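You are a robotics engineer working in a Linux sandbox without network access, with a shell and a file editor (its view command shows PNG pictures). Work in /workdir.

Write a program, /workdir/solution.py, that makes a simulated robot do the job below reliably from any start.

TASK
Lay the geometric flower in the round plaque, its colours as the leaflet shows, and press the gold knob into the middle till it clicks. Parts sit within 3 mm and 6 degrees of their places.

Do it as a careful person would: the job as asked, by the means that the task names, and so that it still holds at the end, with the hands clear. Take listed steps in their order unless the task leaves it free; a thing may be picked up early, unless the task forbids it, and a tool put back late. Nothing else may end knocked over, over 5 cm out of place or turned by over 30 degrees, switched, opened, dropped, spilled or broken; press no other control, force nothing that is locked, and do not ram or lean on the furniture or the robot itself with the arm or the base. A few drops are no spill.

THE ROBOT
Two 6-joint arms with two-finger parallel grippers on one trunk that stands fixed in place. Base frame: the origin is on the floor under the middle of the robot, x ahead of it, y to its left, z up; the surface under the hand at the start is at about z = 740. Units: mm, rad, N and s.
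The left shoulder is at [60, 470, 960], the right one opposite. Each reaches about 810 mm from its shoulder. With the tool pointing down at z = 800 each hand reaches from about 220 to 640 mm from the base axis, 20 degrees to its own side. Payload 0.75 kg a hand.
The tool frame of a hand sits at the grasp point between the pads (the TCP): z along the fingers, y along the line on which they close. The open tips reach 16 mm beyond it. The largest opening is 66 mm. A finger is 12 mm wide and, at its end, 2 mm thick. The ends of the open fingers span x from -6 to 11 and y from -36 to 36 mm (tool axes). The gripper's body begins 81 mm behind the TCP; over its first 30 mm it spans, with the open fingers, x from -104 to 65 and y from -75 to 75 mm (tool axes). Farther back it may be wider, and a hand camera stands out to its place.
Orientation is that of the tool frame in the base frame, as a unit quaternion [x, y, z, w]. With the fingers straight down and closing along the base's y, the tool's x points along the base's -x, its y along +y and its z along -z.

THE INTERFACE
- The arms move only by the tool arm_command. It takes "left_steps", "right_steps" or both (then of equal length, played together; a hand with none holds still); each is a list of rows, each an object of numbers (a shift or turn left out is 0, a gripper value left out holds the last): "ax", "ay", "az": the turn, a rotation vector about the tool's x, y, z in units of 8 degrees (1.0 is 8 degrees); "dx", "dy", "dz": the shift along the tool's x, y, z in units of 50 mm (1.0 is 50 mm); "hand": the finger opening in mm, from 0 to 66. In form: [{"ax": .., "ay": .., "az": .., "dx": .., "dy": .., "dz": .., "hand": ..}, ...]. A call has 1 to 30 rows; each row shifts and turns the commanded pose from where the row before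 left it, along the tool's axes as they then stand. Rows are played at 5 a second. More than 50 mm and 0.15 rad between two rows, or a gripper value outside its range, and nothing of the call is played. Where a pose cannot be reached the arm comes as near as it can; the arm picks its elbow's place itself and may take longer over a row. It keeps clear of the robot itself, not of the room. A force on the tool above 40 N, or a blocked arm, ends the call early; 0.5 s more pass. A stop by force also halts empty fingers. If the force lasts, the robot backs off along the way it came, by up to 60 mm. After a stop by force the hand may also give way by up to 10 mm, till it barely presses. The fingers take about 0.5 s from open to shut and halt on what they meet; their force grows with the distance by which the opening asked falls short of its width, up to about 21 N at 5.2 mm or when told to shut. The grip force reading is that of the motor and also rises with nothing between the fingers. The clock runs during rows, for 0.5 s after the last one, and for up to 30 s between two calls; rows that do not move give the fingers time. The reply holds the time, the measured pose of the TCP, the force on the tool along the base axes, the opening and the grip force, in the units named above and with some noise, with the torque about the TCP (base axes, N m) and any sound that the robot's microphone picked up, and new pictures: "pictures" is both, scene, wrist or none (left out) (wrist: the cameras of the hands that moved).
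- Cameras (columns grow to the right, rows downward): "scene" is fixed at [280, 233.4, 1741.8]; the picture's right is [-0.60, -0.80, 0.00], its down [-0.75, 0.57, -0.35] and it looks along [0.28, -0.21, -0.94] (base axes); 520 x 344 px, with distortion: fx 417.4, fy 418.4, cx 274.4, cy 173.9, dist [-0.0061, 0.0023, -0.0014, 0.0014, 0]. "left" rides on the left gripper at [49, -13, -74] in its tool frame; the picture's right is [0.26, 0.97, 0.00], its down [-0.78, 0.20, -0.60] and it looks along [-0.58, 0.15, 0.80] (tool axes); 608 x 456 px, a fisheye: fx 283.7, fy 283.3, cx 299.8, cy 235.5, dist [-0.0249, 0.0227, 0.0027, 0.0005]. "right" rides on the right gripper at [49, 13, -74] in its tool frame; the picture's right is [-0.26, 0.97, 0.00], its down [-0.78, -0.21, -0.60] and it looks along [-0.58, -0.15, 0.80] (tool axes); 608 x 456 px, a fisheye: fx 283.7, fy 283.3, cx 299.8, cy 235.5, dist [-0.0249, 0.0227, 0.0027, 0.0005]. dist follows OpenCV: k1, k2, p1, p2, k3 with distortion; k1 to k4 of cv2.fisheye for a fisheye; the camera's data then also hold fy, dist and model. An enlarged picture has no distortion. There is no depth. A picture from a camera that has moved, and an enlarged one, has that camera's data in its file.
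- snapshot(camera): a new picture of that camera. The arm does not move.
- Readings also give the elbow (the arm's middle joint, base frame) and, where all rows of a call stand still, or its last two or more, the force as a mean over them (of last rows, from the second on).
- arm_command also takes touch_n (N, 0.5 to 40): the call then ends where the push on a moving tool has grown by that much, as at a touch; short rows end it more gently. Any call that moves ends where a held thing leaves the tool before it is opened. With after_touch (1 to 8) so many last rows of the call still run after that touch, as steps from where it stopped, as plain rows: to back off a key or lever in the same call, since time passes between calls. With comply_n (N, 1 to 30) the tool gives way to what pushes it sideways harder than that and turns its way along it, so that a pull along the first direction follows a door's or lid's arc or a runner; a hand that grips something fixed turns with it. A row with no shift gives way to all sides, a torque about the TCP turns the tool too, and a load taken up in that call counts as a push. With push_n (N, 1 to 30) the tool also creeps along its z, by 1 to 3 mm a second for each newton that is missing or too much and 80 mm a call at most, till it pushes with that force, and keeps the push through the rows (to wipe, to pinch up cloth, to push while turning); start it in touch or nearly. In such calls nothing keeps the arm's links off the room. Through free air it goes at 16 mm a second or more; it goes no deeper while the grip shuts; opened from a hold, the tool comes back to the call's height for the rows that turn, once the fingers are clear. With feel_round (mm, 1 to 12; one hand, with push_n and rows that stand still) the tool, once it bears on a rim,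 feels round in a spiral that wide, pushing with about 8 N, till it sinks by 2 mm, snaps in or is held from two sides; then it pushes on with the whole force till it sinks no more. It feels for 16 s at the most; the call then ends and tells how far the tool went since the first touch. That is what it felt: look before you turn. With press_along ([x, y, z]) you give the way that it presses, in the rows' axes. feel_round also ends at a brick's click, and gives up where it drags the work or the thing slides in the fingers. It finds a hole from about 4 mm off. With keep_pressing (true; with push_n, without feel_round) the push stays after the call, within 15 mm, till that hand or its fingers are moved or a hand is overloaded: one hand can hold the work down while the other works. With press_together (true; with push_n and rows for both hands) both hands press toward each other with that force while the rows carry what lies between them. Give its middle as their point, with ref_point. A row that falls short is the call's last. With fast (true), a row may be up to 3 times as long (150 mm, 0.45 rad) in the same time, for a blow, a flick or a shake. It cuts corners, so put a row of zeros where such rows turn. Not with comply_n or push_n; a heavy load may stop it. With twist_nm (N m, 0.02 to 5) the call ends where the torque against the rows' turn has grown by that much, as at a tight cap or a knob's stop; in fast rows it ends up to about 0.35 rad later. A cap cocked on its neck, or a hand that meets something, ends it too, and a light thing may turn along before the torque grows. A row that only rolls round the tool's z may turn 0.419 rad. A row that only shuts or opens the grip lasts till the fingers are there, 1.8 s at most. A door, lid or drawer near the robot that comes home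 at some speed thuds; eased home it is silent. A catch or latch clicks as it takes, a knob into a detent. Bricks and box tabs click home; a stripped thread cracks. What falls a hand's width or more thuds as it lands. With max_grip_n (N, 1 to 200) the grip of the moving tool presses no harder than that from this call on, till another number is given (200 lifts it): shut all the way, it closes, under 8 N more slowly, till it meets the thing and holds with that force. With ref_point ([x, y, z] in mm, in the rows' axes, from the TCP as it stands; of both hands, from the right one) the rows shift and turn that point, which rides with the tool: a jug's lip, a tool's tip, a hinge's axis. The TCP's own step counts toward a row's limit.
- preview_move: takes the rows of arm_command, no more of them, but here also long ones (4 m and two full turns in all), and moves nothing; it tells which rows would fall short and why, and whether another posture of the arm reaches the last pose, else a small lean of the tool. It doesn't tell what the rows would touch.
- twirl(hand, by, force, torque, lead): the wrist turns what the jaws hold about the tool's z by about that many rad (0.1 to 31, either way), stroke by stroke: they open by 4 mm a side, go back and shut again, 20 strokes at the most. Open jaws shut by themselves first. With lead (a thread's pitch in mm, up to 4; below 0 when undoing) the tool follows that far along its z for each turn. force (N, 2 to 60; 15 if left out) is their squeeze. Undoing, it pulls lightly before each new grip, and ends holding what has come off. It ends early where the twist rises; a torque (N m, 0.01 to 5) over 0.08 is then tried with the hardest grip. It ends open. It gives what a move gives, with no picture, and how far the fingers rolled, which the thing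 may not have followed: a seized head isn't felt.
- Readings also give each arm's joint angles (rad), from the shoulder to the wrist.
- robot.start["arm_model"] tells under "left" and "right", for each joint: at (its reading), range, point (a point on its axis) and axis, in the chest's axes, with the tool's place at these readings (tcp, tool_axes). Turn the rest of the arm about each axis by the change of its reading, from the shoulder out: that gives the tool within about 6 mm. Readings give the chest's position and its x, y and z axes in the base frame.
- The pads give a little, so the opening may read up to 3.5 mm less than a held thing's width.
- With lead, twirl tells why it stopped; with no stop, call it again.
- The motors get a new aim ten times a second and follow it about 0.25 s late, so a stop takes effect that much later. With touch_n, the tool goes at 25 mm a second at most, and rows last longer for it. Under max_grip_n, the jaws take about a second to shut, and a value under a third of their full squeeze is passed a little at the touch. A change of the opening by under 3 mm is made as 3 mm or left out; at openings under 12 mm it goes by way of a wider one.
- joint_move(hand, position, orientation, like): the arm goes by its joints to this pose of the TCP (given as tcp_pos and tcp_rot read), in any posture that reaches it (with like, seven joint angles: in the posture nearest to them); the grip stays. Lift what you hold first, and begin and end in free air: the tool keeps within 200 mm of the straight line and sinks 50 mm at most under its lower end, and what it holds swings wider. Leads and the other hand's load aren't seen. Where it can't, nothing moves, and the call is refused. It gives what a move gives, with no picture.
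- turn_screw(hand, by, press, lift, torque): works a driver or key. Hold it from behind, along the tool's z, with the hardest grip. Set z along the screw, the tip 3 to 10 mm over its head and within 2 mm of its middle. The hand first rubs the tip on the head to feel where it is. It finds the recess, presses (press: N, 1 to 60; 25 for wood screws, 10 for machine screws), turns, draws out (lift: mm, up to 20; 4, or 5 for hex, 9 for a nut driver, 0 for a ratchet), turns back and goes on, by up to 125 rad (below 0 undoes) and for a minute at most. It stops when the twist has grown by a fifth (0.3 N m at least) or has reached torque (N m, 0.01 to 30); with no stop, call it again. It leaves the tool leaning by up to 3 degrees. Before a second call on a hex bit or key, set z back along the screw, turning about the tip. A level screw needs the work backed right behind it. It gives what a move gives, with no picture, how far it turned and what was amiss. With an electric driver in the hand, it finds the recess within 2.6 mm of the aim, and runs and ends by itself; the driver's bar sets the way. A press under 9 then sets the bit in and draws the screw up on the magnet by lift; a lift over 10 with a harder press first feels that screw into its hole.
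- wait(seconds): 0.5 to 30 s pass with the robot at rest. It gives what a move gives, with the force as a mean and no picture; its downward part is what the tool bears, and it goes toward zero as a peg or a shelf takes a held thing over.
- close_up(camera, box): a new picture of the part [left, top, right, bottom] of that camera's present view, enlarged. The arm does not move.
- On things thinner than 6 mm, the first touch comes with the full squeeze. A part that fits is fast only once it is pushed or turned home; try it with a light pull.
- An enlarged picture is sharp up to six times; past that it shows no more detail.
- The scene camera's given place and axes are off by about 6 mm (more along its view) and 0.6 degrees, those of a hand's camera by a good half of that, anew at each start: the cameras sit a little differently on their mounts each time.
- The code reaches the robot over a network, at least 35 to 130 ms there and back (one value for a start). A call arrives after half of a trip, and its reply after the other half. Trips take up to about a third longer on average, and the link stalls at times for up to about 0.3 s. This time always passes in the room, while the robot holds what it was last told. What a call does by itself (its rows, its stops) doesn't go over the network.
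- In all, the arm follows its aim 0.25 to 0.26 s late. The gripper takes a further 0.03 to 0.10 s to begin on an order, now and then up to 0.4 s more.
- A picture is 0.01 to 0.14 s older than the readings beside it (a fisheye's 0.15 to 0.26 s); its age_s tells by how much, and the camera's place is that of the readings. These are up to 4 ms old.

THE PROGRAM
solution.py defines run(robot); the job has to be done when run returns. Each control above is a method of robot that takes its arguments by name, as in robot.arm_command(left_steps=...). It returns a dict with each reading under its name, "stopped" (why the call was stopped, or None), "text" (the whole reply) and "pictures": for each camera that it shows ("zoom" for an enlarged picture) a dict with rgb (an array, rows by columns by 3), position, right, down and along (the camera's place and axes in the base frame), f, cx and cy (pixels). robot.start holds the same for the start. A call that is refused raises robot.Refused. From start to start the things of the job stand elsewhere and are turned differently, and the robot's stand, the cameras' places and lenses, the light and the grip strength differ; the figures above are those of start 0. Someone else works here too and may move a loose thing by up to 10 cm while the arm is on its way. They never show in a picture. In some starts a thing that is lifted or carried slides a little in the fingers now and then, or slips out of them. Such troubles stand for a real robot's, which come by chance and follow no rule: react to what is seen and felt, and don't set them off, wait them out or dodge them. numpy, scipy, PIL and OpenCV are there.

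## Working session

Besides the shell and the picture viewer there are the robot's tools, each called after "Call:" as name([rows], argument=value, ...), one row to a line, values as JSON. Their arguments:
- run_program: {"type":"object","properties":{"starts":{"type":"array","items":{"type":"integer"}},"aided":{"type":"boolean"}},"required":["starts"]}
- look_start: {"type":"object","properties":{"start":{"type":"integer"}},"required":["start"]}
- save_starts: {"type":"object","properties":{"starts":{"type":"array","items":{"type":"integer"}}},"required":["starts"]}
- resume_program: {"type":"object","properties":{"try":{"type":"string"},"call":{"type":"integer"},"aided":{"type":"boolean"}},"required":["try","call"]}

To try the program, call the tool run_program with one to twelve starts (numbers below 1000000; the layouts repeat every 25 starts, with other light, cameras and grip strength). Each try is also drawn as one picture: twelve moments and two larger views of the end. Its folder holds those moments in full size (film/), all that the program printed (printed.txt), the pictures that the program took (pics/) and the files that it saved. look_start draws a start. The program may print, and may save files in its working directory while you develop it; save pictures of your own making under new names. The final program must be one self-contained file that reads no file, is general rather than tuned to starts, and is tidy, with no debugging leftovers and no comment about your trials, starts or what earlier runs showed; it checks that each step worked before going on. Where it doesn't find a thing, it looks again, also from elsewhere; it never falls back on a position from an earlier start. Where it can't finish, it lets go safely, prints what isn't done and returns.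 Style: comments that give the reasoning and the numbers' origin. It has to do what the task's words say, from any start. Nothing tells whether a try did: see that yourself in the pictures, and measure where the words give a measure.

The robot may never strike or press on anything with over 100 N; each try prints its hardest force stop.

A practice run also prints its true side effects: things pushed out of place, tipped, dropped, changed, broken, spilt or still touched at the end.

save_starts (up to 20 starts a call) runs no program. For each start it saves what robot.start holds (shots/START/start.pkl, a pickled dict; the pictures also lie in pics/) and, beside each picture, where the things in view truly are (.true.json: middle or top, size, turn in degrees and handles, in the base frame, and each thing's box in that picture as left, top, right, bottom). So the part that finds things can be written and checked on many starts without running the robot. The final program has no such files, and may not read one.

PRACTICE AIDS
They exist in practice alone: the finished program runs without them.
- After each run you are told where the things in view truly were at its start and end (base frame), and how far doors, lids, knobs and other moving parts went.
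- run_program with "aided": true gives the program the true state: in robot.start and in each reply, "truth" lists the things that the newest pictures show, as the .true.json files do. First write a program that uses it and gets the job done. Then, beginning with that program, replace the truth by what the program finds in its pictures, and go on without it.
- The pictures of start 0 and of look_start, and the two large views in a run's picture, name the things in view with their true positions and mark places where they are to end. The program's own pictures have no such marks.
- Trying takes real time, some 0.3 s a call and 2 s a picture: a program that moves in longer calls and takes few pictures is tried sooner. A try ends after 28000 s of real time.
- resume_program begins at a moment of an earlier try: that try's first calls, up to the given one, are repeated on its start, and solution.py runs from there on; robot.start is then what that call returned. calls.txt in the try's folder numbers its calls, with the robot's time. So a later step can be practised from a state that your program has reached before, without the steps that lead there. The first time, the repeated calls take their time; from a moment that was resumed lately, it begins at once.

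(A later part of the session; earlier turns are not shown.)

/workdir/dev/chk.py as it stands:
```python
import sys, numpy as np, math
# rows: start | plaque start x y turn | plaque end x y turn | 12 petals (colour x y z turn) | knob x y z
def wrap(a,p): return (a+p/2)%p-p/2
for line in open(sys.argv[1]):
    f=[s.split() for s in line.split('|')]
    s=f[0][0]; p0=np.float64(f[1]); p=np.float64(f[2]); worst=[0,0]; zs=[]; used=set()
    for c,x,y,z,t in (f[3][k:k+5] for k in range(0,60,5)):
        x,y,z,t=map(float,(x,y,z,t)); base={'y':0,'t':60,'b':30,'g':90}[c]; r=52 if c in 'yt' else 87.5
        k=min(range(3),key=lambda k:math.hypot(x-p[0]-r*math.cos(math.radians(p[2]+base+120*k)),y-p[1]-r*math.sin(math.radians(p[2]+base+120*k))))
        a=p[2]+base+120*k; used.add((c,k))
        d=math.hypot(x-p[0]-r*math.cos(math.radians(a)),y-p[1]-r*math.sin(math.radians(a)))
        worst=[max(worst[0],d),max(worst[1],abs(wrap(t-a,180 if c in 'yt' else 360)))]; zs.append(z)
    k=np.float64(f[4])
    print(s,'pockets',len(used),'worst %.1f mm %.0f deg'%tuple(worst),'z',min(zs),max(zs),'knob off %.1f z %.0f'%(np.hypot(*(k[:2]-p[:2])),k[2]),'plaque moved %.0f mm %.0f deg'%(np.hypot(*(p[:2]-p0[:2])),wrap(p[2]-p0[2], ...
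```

Call:
run_program(starts=[153,154,155,156,157,183,159,160,161,162,163,164])

```text
start 153: the program ran to its end; ended at 974 s after 606 calls; force stops 0; side effects: none; picture: runs/066_start153/film.png
truly, at the start (base frame, mm): round plaque middle [558.0, -5.0, 751.0], turned -90.0 degrees; yellow petal middle [463.0, 347.0, 754.0], turned -38.0 degrees; teal petal middle [478.0, 255.0, 754.0], turned -5.0 degrees; yellow petal middle [533.0, 342.0, 754.0], turned 108.0 degrees; teal petal middle [488.0, 165.0, 754.0], turned 14.0 degrees; yellow petal middle [583.0, 173.0, 754.0], turned -89.0 degrees; teal petal middle [586.0, 295.0, 754.0], turned -105.0 degrees; blue petal middle [669.0, -324.0, 753.0], turned 149.0 degrees; green petal middle [433.0, -377.0, 752.0], turned 98.0 degrees; blue petal middle [621.0, -190.0, 754.0], turned -159.0 degrees; green petal middle [496.0, -265.0, 754.0], turned 18.0 degrees; blue petal middle [582.0, -379.0, 752.0], turned 68.0 degrees; green petal middle [494.0, -172.0, 754.0], turned 22.0 degrees; gold knob middle [644.0, 362.0, 755.0], turned -53.0 degrees; slim petal board middle [548.0, 255.0, 743.0], turned -90.0 degrees; wide petal board middle [548.0, -265.0, 743.0], turned -90.0 degrees
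truly, at the end (base frame, mm): round plaque middle [550.0, -5.0, 751.0], turned -89.0 degrees; yellow petal middle [550.0, -57.0, 765.0], turned 90.0 degrees; teal petal middle [594.0, -30.0, 765.0], turned -30.0 degrees; yellow petal middle [594.0, 22.0, 765.0], turned 32.0 degrees; teal petal middle [505.0, -32.0, 765.0], turned -149.0 degrees; yellow petal middle [504.0, 20.0, 765.0], turned 150.0 degrees; teal petal middle [548.0, 47.0, 765.0], turned 91.0 degrees; blue petal middle [595.0, -80.0, 765.0], turned -59.0 degrees; green petal middle [637.0, -4.0, 765.0], turned 1.0 degrees; blue petal middle [461.0, -7.0, 764.0], turned -179.0 degrees; green petal middle [504.0, 70.0, 765.0], turned 121.0 degrees; blue petal middle [592.0, 72.0, 765.0], turned 61.0 degrees; green petal middle [507.0, -82.0, 765.0], turned -119.0 degrees; gold knob middle [550.0, -5.0, 767.0], turned -145.0 degrees
The flower is laid and the knob has clicked.

start 154: the program ran to its end; ended at 908 s after 583 calls; force stops 0; side effects: none; picture: runs/066_start154/film.png
truly, at the start (base frame, mm): round plaque middle [488.0, -53.0, 751.0], turned 1.0 degrees; yellow petal middle [478.0, 269.0, 754.0], turned 7.0 degrees; teal petal middle [478.0, 205.0, 754.0], turned -5.0 degrees; yellow petal middle [587.0, 310.0, 754.0], turned -110.0 degrees; teal petal middle [478.0, 141.0, 754.0], turned 3.0 degrees; yellow petal middle [569.0, 117.0, 754.0], turned -3.0 degrees; teal petal middle [551.0, 209.0, 754.0], turned -63.0 degrees; blue petal middle [503.0, -251.0, 754.0], turned 7.0 degrees; green petal middle [503.0, -315.0, 754.0], turned 175.0 degrees; blue petal middle [638.0, -247.0, 754.0], turned 44.0 degrees; green petal middle [670.0,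 -411.0, 753.0], turned 92.0 degrees; blue petal middle [581.0, -418.0, 754.0], turned -126.0 degrees; green petal middle [458.0, -404.0, 754.0], turned -71.0 degrees; gold knob middle [640.0, 108.0, 756.0], turned 145.0 degrees; wide petal board middle [548.0, -315.0, 743.0], turned -90.0 degrees; slim petal board middle [548.0, 205.0, 743.0], turned -90.0 degrees
truly, at the end (base frame, mm): round plaque middle [461.0, -47.0, 751.0], turned -1.0 degrees; yellow petal middle [434.0, -91.0, 765.0], turned 59.0 degrees; teal petal middle [486.0, -92.0, 765.0], turned -62.0 degrees; yellow petal middle [512.0, -47.0, 765.0], turned -1.0 degrees; teal petal middle [409.0, -45.0, 765.0], turned 0.0 degrees; yellow petal middle [435.0, -1.0, 765.0], turned -62.0 degrees; teal petal middle [487.0, -2.0, 765.0], turned 59.0 degrees; blue petal middle [537.0, -4.0, 765.0], turned 29.0 degrees; green petal middle [536.0, -91.0, 765.0], turned -31.0 degrees; blue petal middle [460.0, -134.0, 765.0], turned -91.0 degrees; green petal middle [384.0, -89.0, 765.0], turned -151.0 degrees; blue petal middle [386.0, -1.0, 765.0], turned 149.0 degrees; green petal middle [462.0, 41.0, 765.0], turned 89.0 degrees; gold knob middle [461.0, -47.0, 767.0], turned 126.0 degrees; wide petal board middle [548.0, -315.0, 743.0], turned -90.0 degrees
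The flower is laid and the knob has clicked.

start 155: the program ran to its end; ended at 932 s after 577 calls; force stops 0; side effects: none; picture: runs/066_start155/film.png
truly, at the start (base frame, mm): round plaque middle [558.0, -55.0, 751.0], turned -90.0 degrees; yellow petal middle [485.0, 189.0, 754.0], turned -106.0 degrees; teal petal middle [375.0, 299.0, 748.0], turned 86.0 degrees; yellow petal middle [658.0, 314.0, 752.0], turned -176.0 degrees; teal petal middle [486.0, 132.0, 754.0], turned 6.0 degrees; yellow petal middle [656.0, 113.0, 754.0], turned -154.0 degrees; teal petal middle [556.0, 310.0, 752.0], turned 3.0 degrees; blue petal middle [478.0, -231.0, 754.0], turned -62.0 degrees; green petal middle [479.0, -321.0, 754.0], turned -174.0 degrees; blue petal middle [556.0, -233.0, 754.0], turned 0.0 degrees; green petal middle [461.0, -409.0, 754.0], turned -84.0 degrees; blue petal middle [655.0, -388.0, 754.0], turned 34.0 degrees; green petal middle [589.0, -315.0, 754.0], turned 4.0 degrees; gold knob middle [628.0, 240.0, 756.0], turned 52.0 degrees; slim petal board middle [552.0, 200.0, 743.0], turned -87.0 degrees; wide petal board middle [548.0, -315.0, 743.0], turned -90.0 degrees
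truly, at the end (base frame, mm): round plaque middle [539.0, -52.0, 751.0], turned -92.0 degrees; yellow petal middle [537.0, -104.0, 765.0], turned -92.0 degrees; teal petal middle [582.0, -79.0, 765.0], turned 147.0 degrees; yellow petal middle [583.0, -28.0, 765.0], turned -150.0 degrees; teal petal middle [539.0, 0.0, 765.0], turned -92.0 degrees; yellow petal middle [493.0, -25.0, 765.0], turned 148.0 degrees; teal petal middle [492.0, -77.0, 765.0], turned -151.0 degrees; blue petal middle [584.0, 23.0, 765.0], turned 58.0 degrees; green petal middle [496.0, 25.0, 765.0], turned 118.0 degrees; blue petal middle [580.0, -129.0, 765.0], turned -62.0 degrees; green petal middle [625.0, -55.0, 765.0], turned -2.0 degrees; blue petal middle [451.0, -50.0, 765.0], turned 178.0 degrees; green petal middle [492.0, -127.0, 765.0], turned -122.0 degrees; gold knob middle [539.0, -52.0, 767.0], turned 41.0 degrees; wide petal board middle [548.0, -315.0, 743.0], turned -90.0 degrees
The flower is laid and the knob has clicked.

start 156: the program ran to its end; ended at 974 s after 636 calls; force stops 0; side effects: none; picture: runs/066_start156/film.png
truly, at the start (base frame, mm): round plaque middle [558.0, -5.0, 751.0], turned -90.0 degrees; yellow petal middle [478.0, 309.0, 754.0], turned -173.0 degrees; teal petal middle [470.0, 256.0, 754.0], turned -3.0 degrees; yellow petal middle [628.0, 328.0, 754.0], turned -23.0 degrees; teal petal middle [482.0, 183.0, 754.0], turned 104.0 degrees; yellow petal middle [613.0, 164.0, 754.0], turned 149.0 degrees; teal petal middle [556.0, 258.0, 754.0], turned 6.0 degrees; blue petal middle [506.0, -215.0, 754.0], turned -41.0 degrees; green petal middle [436.0, -374.0, 753.0], turned 72.0 degrees; blue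 petal middle [618.0, -183.0, 754.0], turned -150.0 degrees; green petal middle [537.0, -356.0, 754.0], turned -67.0 degrees; blue petal middle [624.0, -333.0, 754.0], turned -79.0 degrees; green petal middle [589.0, -265.0, 754.0], turned 4.0 degrees; gold knob middle [653.0, 270.0, 756.0], turned 68.0 degrees; slim petal board middle [540.0, 258.0, 743.0], turned -88.0 degrees
truly, at the end (base frame, mm): round plaque middle [544.0, -6.0, 751.0], turned -90.0 degrees; yellow petal middle [543.0, -58.0, 765.0], turned -91.0 degrees; teal petal middle [588.0, -32.0, 765.0], turned 149.0 degrees; yellow petal middle [588.0, 20.0, 765.0], turned 31.0 degrees; teal petal middle [498.0, -32.0, 765.0], turned -150.0 degrees; yellow petal middle [498.0, 20.0, 765.0], turned 150.0 degrees; teal petal middle [543.0, 46.0, 765.0], turned -90.0 degrees; blue petal middle [587.0, -82.0, 765.0], turned -60.0 degrees; green petal middle [630.0, -6.0, 765.0], turned 0.0 degrees; blue petal middle [587.0, 70.0, 765.0], turned 60.0 degrees; green petal middle [499.0, 70.0, 765.0], turned 120.0 degrees; blue petal middle [455.0, -6.0, 765.0], turned -180.0 degrees; green petal middle [499.0, -82.0, 764.0], turned -120.0 degrees; gold knob middle [544.0, -6.0, 767.0], turned 39.0 degrees; slim petal board middle [540.0, 258.0, 743.0], turned -88.0 degrees
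Looking again: a blue petal does not lie in its pocket
The flower is laid and the knob has clicked.

start 157: the program ran to its end; ended at 953 s after 596 calls; force stops 0; side effects: none; picture: runs/066_start157/film.png
truly, at the start (base frame, mm): round plaque middle [558.0, -5.0, 751.0], turned -90.0 degrees; yellow petal middle [478.0, 319.0, 754.0], turned 7.0 degrees; teal petal middle [478.0, 255.0, 754.0], turned -5.0 degrees; yellow petal middle [661.0, 364.0, 753.0], turned 116.0 degrees; teal petal middle [478.0, 191.0, 754.0], turned 3.0 degrees; yellow petal middle [544.0, 189.0, 754.0], turned 106.0 degrees; teal petal middle [564.0, 255.0, 754.0], turned 4.0 degrees; blue petal middle [456.0, -203.0, 754.0], turned -29.0 degrees; green petal middle [611.0, -367.0, 754.0], turned -67.0 degrees; blue petal middle [566.0, -179.0, 754.0], turned 108.0 degrees; green petal middle [441.0, -329.0, 754.0], turned 173.0 degrees; blue petal middle [670.0, -238.0, 753.0], turned -79.0 degrees; green petal middle [605.0, -287.0, 754.0], turned 104.0 degrees; gold knob middle [599.0, 201.0, 756.0], turned 10.0 degrees; wide petal board middle [548.0, -265.0, 743.0], turned -90.0 degrees; slim petal board middle [548.0, 255.0, 743.0], turned -90.0 degrees
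truly, at the end (base frame, mm): round plaque middle [552.0, -6.0, 751.0], turned -91.0 degrees; yellow petal middle [550.0, -57.0, 765.0], turned -92.0 degrees; teal petal middle [596.0, -33.0, 765.0], turned -33.0 degrees; yellow petal middle [507.0, 21.0, 764.0], turned -32.0 degrees; teal petal middle [506.0, -31.0, 765.0], turned -151.0 degrees; yellow petal middle [597.0, 19.0, 765.0], turned 29.0 degrees; teal petal middle [553.0, 46.0, 765.0], turned -91.0 degrees; blue petal middle [594.0, -82.0, 765.0], turned -61.0 degrees; green petal middle [510.0, 72.0, 765.0], turned 118.0 degrees; blue petal middle [464.0, -3.0, 765.0], turned 178.0 degrees; green petal middle [639.0, -8.0, 765.0], turned -1.0 degrees; blue petal middle [598.0, 69.0, 765.0], turned 59.0 degrees; green petal middle [506.0, -81.0, 765.0], turned -121.0 degrees; gold knob middle [552.0, -6.0, 767.0], turned 2.0 degrees; wide petal board middle [548.0, -265.0, 743.0], turned -90.0 degrees
The flower is laid and the knob has clicked.

start 183: the program ran to its end; ended at 929 s after 603 calls; force stops 0; side effects: none; picture: runs/066_start183/film.png
truly, at the start (base frame, mm): round plaque middle [583.0, -59.0, 751.0], turned 96.0 degrees; yellow petal middle [528.0, 269.0, 754.0], turned 7.0 degrees; teal petal middle [528.0, 205.0, 754.0], turned -5.0 degrees; yellow petal middle [614.0, 269.0, 754.0], turned -8.0 degrees; teal petal middle [528.0, 141.0, 754.0], turned 3.0 degrees; yellow petal middle [682.0, 111.0, 754.0], turned -18.0 degrees; teal petal middle [656.0, 186.0, 754.0], turned 156.0 degrees; blue petal middle [478.0, -415.0, 753.0], turned -118.0 degrees; green petal middle [587.0, -421.0, 753.0], turned -13.0 degrees; blue petal middle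 [592.0, -239.0, 754.0], turned 99.0 degrees; green petal middle [629.0, -333.0, 754.0], turned 74.0 degrees; blue petal middle [673.0, -425.0, 752.0], turned -178.0 degrees; green petal middle [507.0, -233.0, 754.0], turned 11.0 degrees; gold knob middle [681.0, 290.0, 756.0], turned 43.0 degrees
truly, at the end (base frame, mm): round plaque middle [576.0, -57.0, 751.0], turned 96.0 degrees; yellow petal middle [580.0, -108.0, 765.0], turned -85.0 degrees; teal petal middle [622.0, -77.0, 765.0], turned 156.0 degrees; yellow petal middle [617.0, -26.0, 765.0], turned 37.0 degrees; teal petal middle [533.0, -87.0, 765.0], turned -144.0 degrees; yellow petal middle [527.0, -35.0, 765.0], turned 156.0 degrees; teal petal middle [570.0, -4.0, 764.0], turned 94.0 degrees; blue petal middle [626.0, -127.0, 765.0], turned -54.0 degrees; green petal middle [523.0, 15.0, 765.0], turned 126.0 degrees; blue petal middle [611.0, 24.0, 765.0], turned 66.0 degrees; green petal middle [539.0, -136.0, 765.0], turned -114.0 degrees; blue petal middle [487.0, -65.0, 765.0], turned -174.0 degrees; green petal middle [662.0, -48.0, 765.0], turned 6.0 degrees; gold knob middle [576.0, -57.0, 767.0], turned -46.0 degrees
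The flower is laid and the knob has clicked.

start 159: the program ran to its end; ended at 876 s after 560 calls; force stops 0; side effects: none; picture: runs/066_start159/film.png
truly, at the start (base frame, mm): round plaque middle [558.0, 45.0, 751.0], turned -90.0 degrees; yellow petal middle [472.0, 364.0, 754.0], turned 10.0 degrees; teal petal middle [476.0, 300.0, 754.0], turned -2.0 degrees; yellow petal middle [563.0, 247.0, 754.0], turned 121.0 degrees; teal petal middle [479.0, 236.0, 754.0], turned 6.0 degrees; yellow petal middle [634.0, 303.0, 754.0], turned 126.0 degrees; teal petal middle [553.0, 353.0, 754.0], turned 93.0 degrees; blue petal middle [659.0, -330.0, 752.0], turned 105.0 degrees; green petal middle [530.0, -250.0, 754.0], turned -168.0 degrees; blue petal middle [594.0, -175.0, 754.0], turned 134.0 degrees; green petal middle [509.0, -128.0, 754.0], turned -55.0 degrees; blue petal middle [420.0, -315.0, 752.0], turned 4.0 degrees; green petal middle [628.0, -250.0, 754.0], turned 162.0 degrees; gold knob middle [627.0, 416.0, 754.0], turned 67.0 degrees; slim petal board middle [546.0, 304.0, 743.0], turned -87.0 degrees; paint box leaflet middle [809.0, -930.0, 873.0], turned -90.0 degrees
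truly, at the end (base frame, mm): round plaque middle [549.0, 46.0, 751.0], turned -89.0 degrees; yellow petal middle [549.0, -6.0, 765.0], turned -89.0 degrees; teal petal middle [593.0, 21.0, 765.0], turned -30.0 degrees; yellow petal middle [592.0, 73.0, 765.0], turned 32.0 degrees; teal petal middle [503.0, 19.0, 765.0], turned -148.0 degrees; yellow petal middle [502.0, 71.0, 765.0], turned -30.0 degrees; teal petal middle [547.0, 98.0, 765.0], turned -89.0 degrees; blue petal middle [590.0, 122.0, 765.0], turned 61.0 degrees; green petal middle [635.0, 48.0, 765.0], turned 1.0 degrees; blue petal middle [460.0, 44.0, 765.0], turned -179.0 degrees; green petal middle [502.0, 121.0, 764.0], turned 121.0 degrees; blue petal middle [594.0, -29.0, 765.0], turned -59.0 degrees; green petal middle [506.0, -31.0, 765.0], turned -119.0 degrees; gold knob middle [549.0, 46.0, 767.0], turned 38.0 degrees; slim petal board middle [546.0, 304.0, 743.0], turned -87.0 degrees
Looking again: stopped in row 8 (right hand): the held thing left the tool; the commanded pose is now the measured one
The flower is laid and the knob has clicked.

start 160: the program ran to its end; ended at 871 s after 562 calls; force stops 0; side effects: none; picture: runs/066_start160/film.png
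truly, at the start (base frame, mm): round plaque middle [558.0, 45.0, 751.0], turned -93.0 degrees; yellow petal middle [477.0, 364.0, 754.0], turned 9.0 degrees; teal petal middle [478.0, 300.0, 754.0], turned -3.0 degrees; yellow petal middle [546.0, 363.0, 754.0], turned -100.0 degrees; teal petal middle [480.0, 236.0, 754.0], turned 5.0 degrees; yellow petal middle [626.0, 223.0, 754.0], turned 122.0 degrees; teal petal middle [564.0, 302.0, 754.0], turned 6.0 degrees; blue petal middle [503.0, -151.0, 754.0], turned 7.0 degrees; green petal middle [514.0, -284.0, 754.0], turned 175.0 degrees; blue petal middle [657.0, -173.0, 754.0], turned 111.0 degrees; green petal middle [436.0, -320.0, 753.0], turned -168.0 degrees; blue petal middle [629.0, -328.0, 752.0], turned 163.0 degrees; green petal middle [490.0, -207.0, 754.0], turned 170.0 degrees; gold knob middle [629.0, 314.0, 756.0], turned 175.0 degrees; slim petal board middle [548.0, 301.0, 743.0], turned -88.0 degrees; wide petal board middle [548.0, -215.0, 743.0], turned -90.0 degrees
truly, at the end (base frame, mm): round plaque middle [549.0, 43.0, 751.0], turned -93.0 degrees; yellow petal middle [546.0, -9.0, 765.0], turned -93.0 degrees; teal petal middle [592.0, 15.0, 765.0], turned -34.0 degrees; yellow petal middle [594.0, 66.0, 765.0], turned -153.0 degrees; teal petal middle [502.0, 19.0, 765.0], turned 27.0 degrees; yellow petal middle [504.0, 71.0, 765.0], turned -34.0 degrees; teal petal middle [551.0, 95.0, 765.0], turned -93.0 degrees; blue petal middle [461.0, 47.0, 765.0], turned 177.0 degrees; green petal middle [636.0, 38.0, 765.0], turned -3.0 degrees; blue petal middle [596.0, 116.0, 764.0], turned 57.0 degrees; green petal middle [509.0, 121.0, 764.0], turned 117.0 degrees; blue petal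 middle [588.0, -35.0, 765.0], turned -63.0 degrees; green petal middle [500.0, -31.0, 765.0], turned -123.0 degrees; gold knob middle [549.0, 43.0, 767.0], turned 140.0 degrees; slim petal board middle [548.0, 301.0, 743.0], turned -88.0 degrees
The flower is laid and the knob has clicked.

start 161: the program ran to its end; ended at 952 s after 615 calls; force stops 0; side effects: none; picture: runs/066_start161/film.png
truly, at the start (base frame, mm): round plaque middle [561.0, -17.0, 751.0], turned -92.0 degrees; yellow petal middle [478.0, 319.0, 754.0], turned 7.0 degrees; teal petal middle [478.0, 255.0, 754.0], turned -5.0 degrees; yellow petal middle [624.0, 295.0, 754.0], turned -179.0 degrees; teal petal middle [386.0, 347.0, 748.0], turned -65.0 degrees; yellow petal middle [519.0, 204.0, 754.0], turned 156.0 degrees; teal petal middle [564.0, 255.0, 754.0], turned 4.0 degrees; blue petal middle [571.0, -349.0, 754.0], turned 90.0 degrees; green petal middle [501.0, -288.0, 754.0], turned -107.0 degrees; blue petal middle [657.0, -242.0, 754.0], turned 113.0 degrees; green petal middle [421.0, -345.0, 752.0], turned 68.0 degrees; blue petal middle [499.0, -369.0, 754.0], turned -90.0 degrees; green petal middle [678.0, -334.0, 752.0], turned 131.0 degrees; gold knob middle [645.0, 205.0, 756.0], turned -97.0 degrees; wide petal board middle [549.0, -266.0, 743.0], turned -91.0 degrees; slim petal board middle [548.0, 255.0, 743.0], turned -90.0 degrees
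truly, at the end (base frame, mm): round plaque middle [543.0, -17.0, 751.0], turned -96.0 degrees; yellow petal middle [537.0, -68.0, 765.0], turned -96.0 degrees; teal petal middle [495.0, -38.0, 765.0], turned 25.0 degrees; yellow petal middle [499.0, 14.0, 765.0], turned 144.0 degrees; teal petal middle [584.0, -47.0, 765.0], turned 143.0 degrees; yellow petal middle [589.0, 5.0, 765.0], turned -154.0 degrees; teal petal middle [547.0, 35.0, 765.0], turned -95.0 degrees; blue petal middle [456.0, -9.0, 765.0], turned 175.0 degrees; green petal middle [506.0, 63.0, 765.0], turned 114.0 degrees; blue petal middle [579.0, -96.0, 765.0], turned -65.0 degrees; green petal middle [491.0, -88.0, 765.0], turned -125.0 degrees; blue petal middle [593.0, 55.0, 765.0], turned 54.0 degrees; green petal middle [629.0, -25.0, 765.0], turned -5.0 degrees; gold knob middle [543.0, -17.0, 767.0], turned -89.0 degrees; wide petal board middle [549.0, -266.0, 743.0], turned -91.0 degrees; slim petal board middle [548.0, 255.0, 743.0], turned -90.0 degrees
Looking again: a blue petal does not lie in its pocket
The flower is laid and the knob has clicked.

start 162: the program ran to its end; ended at 957 s after 605 calls; force stops 0; side effects: none; picture: runs/066_start162/film.png
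truly, at the start (base frame, mm): round plaque middle [558.0, 8.0, 751.0], turned -86.0 degrees; yellow petal middle [475.0, 322.0, 754.0], turned 11.0 degrees; teal petal middle [479.0, 258.0, 754.0], turned -1.0 degrees; yellow petal middle [560.0, 328.0, 754.0], turned -4.0 degrees; teal petal middle [483.0, 195.0, 754.0], turned 7.0 degrees; yellow petal middle [593.0, 186.0, 754.0], turned -10.0 degrees; teal petal middle [565.0, 264.0, 754.0], turned 8.0 degrees; blue petal middle [508.0, -221.0, 754.0], turned 14.0 degrees; green petal middle [515.0, -285.0, 754.0], turned -178.0 degrees; blue petal middle [665.0, -177.0, 754.0], turned -40.0 degrees; green petal middle [483.0, -359.0, 754.0], turned -155.0 degrees; blue petal middle [670.0, -291.0, 754.0], turned 94.0 degrees; green petal middle [591.0, -220.0, 754.0], turned -78.0 degrees; gold knob middle [657.0, 337.0, 756.0], turned 126.0 degrees
truly, at the end (base frame, mm): round plaque middle [459.0, -6.0, 751.0], turned -84.0 degrees; yellow petal middle [463.0, -58.0, 765.0], turned -85.0 degrees; teal petal middle [505.0, -27.0, 765.0], turned -24.0 degrees; yellow petal middle [500.0, 24.0, 765.0], turned 37.0 degrees; teal petal middle [416.0, -36.0, 765.0], turned -144.0 degrees; yellow petal middle [411.0, 15.0, 765.0], turned 156.0 degrees; teal petal middle [453.0, 46.0, 765.0], turned -85.0 degrees; blue petal middle [509.0, -77.0, 765.0], turned -54.0 degrees; green petal middle [407.0, 65.0, 765.0], turned 126.0 degrees; blue petal middle [494.0, 74.0, 765.0], turned 66.0 degrees; green petal middle [545.0, 2.0, 765.0], turned 6.0 degrees; blue petal middle [371.0, -15.0, 765.0], turned -174.0 degrees; green petal middle [422.0, -86.0, 765.0], turned -114.0 degrees; gold knob middle [459.0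, -6.0, 767.0], turned 65.0 degrees; slim petal board middle [549.0, 263.0, 743.0], turned -86.0 degrees; wide petal board middle [560.0, -280.0, 743.0], turned -83.0 degrees
Looking again: the plaque is not where it was seen
The flower is laid and the knob has clicked.

start 163: the program ran to its end; ended at 823 s after 541 calls; force stops 0; side effects: none; picture: runs/066_start163/film.png
truly, at the start (base frame, mm): round plaque middle [516.0, -12.0, 751.0], turned -94.0 degrees; yellow petal middle [399.0, 354.0, 748.0], turned -169.0 degrees; teal petal middle [478.0, 255.0, 754.0], turned -5.0 degrees; yellow petal middle [572.0, 171.0, 754.0], turned 146.0 degrees; teal petal middle [478.0, 191.0, 754.0], turned 3.0 degrees; yellow petal middle [633.0, 290.0, 754.0], turned -95.0 degrees; teal petal middle [564.0, 255.0, 754.0], turned 4.0 degrees; blue petal middle [503.0, -201.0, 754.0], turned 7.0 degrees; green petal middle [503.0, -265.0, 754.0], turned 175.0 degrees; blue petal middle [479.0, -330.0, 754.0], turned 84.0 degrees; green petal middle [664.0, -346.0, 754.0], turned 123.0 degrees; blue petal middle [580.0, -300.0, 754.0], turned 94.0 degrees; green petal middle [623.0, -219.0, 754.0], turned 71.0 degrees; gold knob middle [651.0, 169.0, 756.0], turned 65.0 degrees; wide petal board middle [548.0, -265.0, 743.0], turned -90.0 degrees
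truly, at the end (base frame, mm): round plaque middle [509.0, -10.0, 751.0], turned -94.0 degrees; yellow petal middle [505.0, -61.0, 765.0], turned 86.0 degrees; teal petal middle [551.0, -38.0, 765.0], turned 146.0 degrees; yellow petal middle [555.0, 14.0, 765.0], turned -153.0 degrees; teal petal middle [462.0, -33.0, 765.0], turned 27.0 degrees; yellow petal middle [465.0, 20.0, 765.0], turned -34.0 degrees; teal petal middle [512.0, 43.0, 765.0], turned -94.0 degrees; blue petal middle [547.0, -88.0, 765.0], turned -64.0 degrees; green petal middle [469.0, 69.0, 765.0], turned 116.0 degrees; blue petal middle [421.0, -4.0, 765.0], turned 176.0 degrees; green petal middle [460.0, -83.0, 765.0], turned -124.0 degrees; blue petal middle [557.0, 64.0, 765.0], turned 56.0 degrees; green petal middle [596.0, -15.0, 764.0], turned -4.0 degrees; gold knob middle [509.0, -10.0, 767.0], turned 49.0 degrees; wide petal board middle [548.0, -265.0, 743.0], turned -90.0 degrees
The flower is laid and the knob has clicked.

start 164: the program ran to its end; ended at 964 s after 600 calls; force stops 0; side effects: none; picture: runs/066_start164/film.png
truly, at the start (base frame, mm): round plaque middle [547.0, 45.0, 751.0], turned -90.0 degrees; yellow petal middle [478.0, 369.0, 754.0], turned 7.0 degrees; teal petal middle [478.0, 305.0, 754.0], turned -5.0 degrees; yellow petal middle [645.0, 351.0, 754.0], turned 167.0 degrees; teal petal middle [478.0, 241.0, 754.0], turned 3.0 degrees; yellow petal middle [585.0, 252.0, 754.0], turned -130.0 degrees; teal petal middle [633.0, 415.0, 752.0], turned -138.0 degrees; blue petal middle [505.0, -140.0, 754.0], turned -58.0 degrees; green petal middle [508.0, -227.0, 754.0], turned -178.0 degrees; blue petal middle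 [650.0, -161.0, 754.0], turned -56.0 degrees; green petal middle [452.0, -292.0, 754.0], turned 0.0 degrees; blue petal middle [563.0, -293.0, 754.0], turned 54.0 degrees; green petal middle [671.0, -286.0, 754.0], turned 114.0 degrees; gold knob middle [673.0, 274.0, 754.0], turned 165.0 degrees; slim petal board middle [548.0, 305.0, 743.0], turned -90.0 degrees; wide petal board middle [552.0, -221.0, 743.0], turned -83.0 degrees
truly, at the end (base frame, mm): round plaque middle [540.0, 47.0, 751.0], turned -89.0 degrees; yellow petal middle [540.0, -6.0, 765.0], turned 91.0 degrees; teal petal middle [585.0, 21.0, 765.0], turned -30.0 degrees; yellow petal middle [494.0, 71.0, 765.0], turned 151.0 degrees; teal petal middle [495.0, 20.0, 765.0], turned -148.0 degrees; yellow petal middle [584.0, 73.0, 765.0], turned -149.0 degrees; teal petal middle [539.0, 98.0, 765.0], turned 91.0 degrees; blue petal middle [585.0, -29.0, 765.0], turned -59.0 degrees; green petal middle [494.0, 122.0, 764.0], turned 121.0 degrees; blue petal middle [452.0, 44.0, 765.0], turned -179.0 degrees; green petal middle [627.0, 48.0, 764.0], turned 1.0 degrees; blue petal middle [582.0, 122.0, 765.0], turned 61.0 degrees; green petal middle [497.0, -30.0, 765.0], turned -119.0 degrees; gold knob middle [540.0, 47.0, 767.0], turned 158.0 degrees; slim petal board middle [548.0, 305.0, 743.0], turned -90.0 degrees
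The flower is laid and the knob has clicked.
```

```bash
cd /workdir/dev; cat > e066.txt <<'E'
153|558 -5 -90|550 -5 -89|y 550 -57 765 90 t 594 -30 765 -30 y 594 22 765 32 t 505 -32 765 -149 y 504 20 765 150 t 548 47 765 91 b 595 -80 765 -59 g 637 -4 765 1 b 461 -7 764 -179 g 504 70 765 121 b 592 72 765 61 g 507 -82 765 -119|550 -5 767
154|488 -53 1|461 -47 -1|y 434 -91 765 59 t 486 -92 765 -62 y 512 -47 765 -1 t 409 -45 765 0 y 435 -1 765 -62 t 487 -2 765 59 b 537 -4 765 29 g 536 -91 765 -31 b 460 -134 765 -91 g 384 -89 765 -151 b 386 -1 765 149 g 462 41 765 89|461 -47 767
155|558 -55 -90|539 -52 -92|y 537 -104 765 -92 t 582 -79 765 147 y 583 -28 765 -150 t 539 0 765 -92 y 493 -25 765 148 t 492 -77 765 -151 b 584 23 765 58 g 496 25 765 118 b 580 -129 765 -62 g 625 -55 765 -2 b 451 -50 765 178 g 492 -127 765 -122|539 -52 767
156|558 -5 -90|544 -6 -90|y 543 -58 765 -91 t 588 -32 765 149 y 588 20 765 31 t 498 -32 765 -150 y 498 20 765 150 t 543 46 765 -90 b 587 -82 765 -60 g 630 -6 765 0 b 587 70 765 60 g 499 70 765 120 b 455 -6 765 -180 g 499 -82 764 -120|544 -6 767
157|558 -5 -90|552 -6 -91|y 550 -57 765 -92 t 596 -33 765 -33 y 507 21 764 -32 t 506 -31 765 -151 y 597 19 765 29 t 553 46 765 -91 b 594 -82 765 -61 g 510 72 765 118 b 464 -3 765 178 g 639 -8 765 -1 b 598 69 765 59 g 506 -81 765 -121|552 -6 767
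183|583 -59 156|576 -57 156|y 580 -108 765 -85 t 622 -77 765 156 y 617 -26 765 37 t 533 -87 765 -144 y 527 -35 765 156 t 570 -4 764 94 b 626 -127 765 -54 g 523 15 765 126 b 611 24 765 66 g 539 -136 765 -114 b 487 -65 765 -174 g 662 -48 765 6|576 -57 767
159|558 45 -90|549 46 -89|y 549 -6 765 -89 t 593 21 765 -30 y 592 73 765 32 t 503 19 765 -148 y 502 71 765 -30 t 547 98 765 -89 b 590 122 765 61 g 635 48 765 1 b 460 44 765 -179 g 502 121 764 121 b 594 -29 765 -59 g 506 -31 765 -119|549 46 767
160|558 45 -93|549 43 -93|y 546 -9 765 -93 t 592 15 765 -34 y 594 66 765 -153 t 502 19 765 27 y 504 71 765 -34 t 551 95 765 -93 b 461 47 765 177 g 636 38 765 -3 b 596 116 764 57 g 509 121 764 117 b 588 -35 765 -63 g 500 -31 765 -123|549 43 767
161|561 -17 -92|543 -17 -96|y 537 -68 765 -96 t 495 -38 765 25 y 499 14 765 144 t 584 -47 765 143 y 589 5 765 -154 t 547 35 765 -95 b 456 -9 765 175 g 506 63 765 114 b 579 -96 765 -65 g 491 -88 765 -125 b 593 55 765 54 g 629 -25 765 -5|543 -17 767
162|558 8 -86|459 -6 -84|y 463 -58 765 -85 t 505 -27 765 -24 y 500 24 765 37 t 416 -36 765 -144 y 411 15 765 156 t 453 46 765 -85 b 509 -77 765 -54 g 407 65 765 126 b 494 74 765 66 g 545 2 765 6 b 371 -15 765 -174 g 422 -86 765 -114|459 -6 767
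163|516 -12 -94|509 -10 -94|y 505 -61 765 86 t 551 -38 765 146 y 555 14 765 -153 t 462 -33 765 27 y 465 20 765 -34 t 512 43 765 -94 b 547 -88 765 -64 g 469 69 765 116 b 421 -4 765 176 g 460 -83 765 -124 b 557 64 765 56 g 596 -15 764 -4|509 -10 767
164|547 45 -90|540 47 -89|y 540 -6 765 91 t 585 21 765 -30 y 494 71 765 151 t 495 20 765 -148 y 584 73 765 -149 t 539 98 765 91 b 585 -29 765 -59 g 494 122 764 121 b 452 44 765 -179 g 627 48 764 1 b 582 122 765 61 g 497 -30 765 -119|540 47 767
E
python3 chk.py e066.txt; ls ../runs/066_start162; head -40 ../runs/066_start162/calls.txt | cut -c1-160
```

```text
153 pockets 12 worst 1.6 mm 1 deg z 764.0 765.0 knob off 0.0 z 767 plaque moved 8 mm 1 deg
154 pockets 12 worst 1.3 mm 1 deg z 765.0 765.0 knob off 0.0 z 767 plaque moved 28 mm -2 deg
155 pockets 12 worst 2.0 mm 2 deg z 765.0 765.0 knob off 0.0 z 767 plaque moved 19 mm -2 deg
156 pockets 12 worst 1.5 mm 1 deg z 764.0 765.0 knob off 0.0 z 767 plaque moved 14 mm 0 deg
157 pockets 12 worst 1.6 mm 2 deg z 764.0 765.0 knob off 0.0 z 767 plaque moved 6 mm -1 deg
183 pockets 12 worst 2.3 mm 2 deg z 764.0 765.0 knob off 0.0 z 767 plaque moved 7 mm 0 deg
159 pockets 12 worst 1.9 mm 1 deg z 764.0 765.0 knob off 0.0 z 767 plaque moved 9 mm 1 deg
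160 pockets 12 worst 1.5 mm 1 deg z 764.0 765.0 knob off 0.0 z 767 plaque moved 9 mm 0 deg
161 pockets 12 worst 2.0 mm 2 deg z 765.0 765.0 knob off 0.0 z 767 plaque moved 18 mm -4 deg
162 pockets 12 worst 1.5 mm 1 deg z 765.0 765.0 knob off 0.0 z 767 plaque moved 100 mm 2 deg
163 pockets 12 worst 1.7 mm 1 deg z 764.0 765.0 knob off 0.0 z 767 plaque moved 7 mm 0 deg
164 pockets 12 worst 1.6 mm 1 deg z 764.0 765.0 knob off 0.0 z 767 plaque moved 7 mm 1 deg
calls.txt
film
film.png
pics
printed.txt
solution.py
1 1.1 s arm_command
2 2.1 s arm_command
3 4.9 s arm_command
4 5.7 s joint_move
5 8.7 s arm_command
6 9.5 s joint_move
7 9.6 s snapshot
8 9.8 s close_up
9 10.0 s snapshot
10 10.1 s close_up
11 10.5 s close_up
12 10.9 s close_up
13 11.2 s close_up
14 13.7 s arm_command
15 15.9 s arm_command
16 16.0 s snapshot
17 18.4 s arm_command
18 18.5 s snapshot
19 24.3 s arm_command
20 24.4 s snapshot
21 29.5 s arm_command
22 29.6 s snapshot
23 34.7 s arm_command
24 34.8 s snapshot
25 39.0 s arm_command
26 39.0 s snapshot
27 42.8 s arm_command
28 42.9 s snapshot
29 46.3 s arm_command
30 47.7 s arm_command
31 49.1 s arm_command
32 50.5 s arm_command
33 51.9 s arm_command
34 52.0 s snapshot
35 53.6 s arm_command
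36 54.8 s arm_command
37 56.8 s arm_command
38 60.4 s arm_command
39 61.2 s joint_move
40 61.3 s snapshot
```

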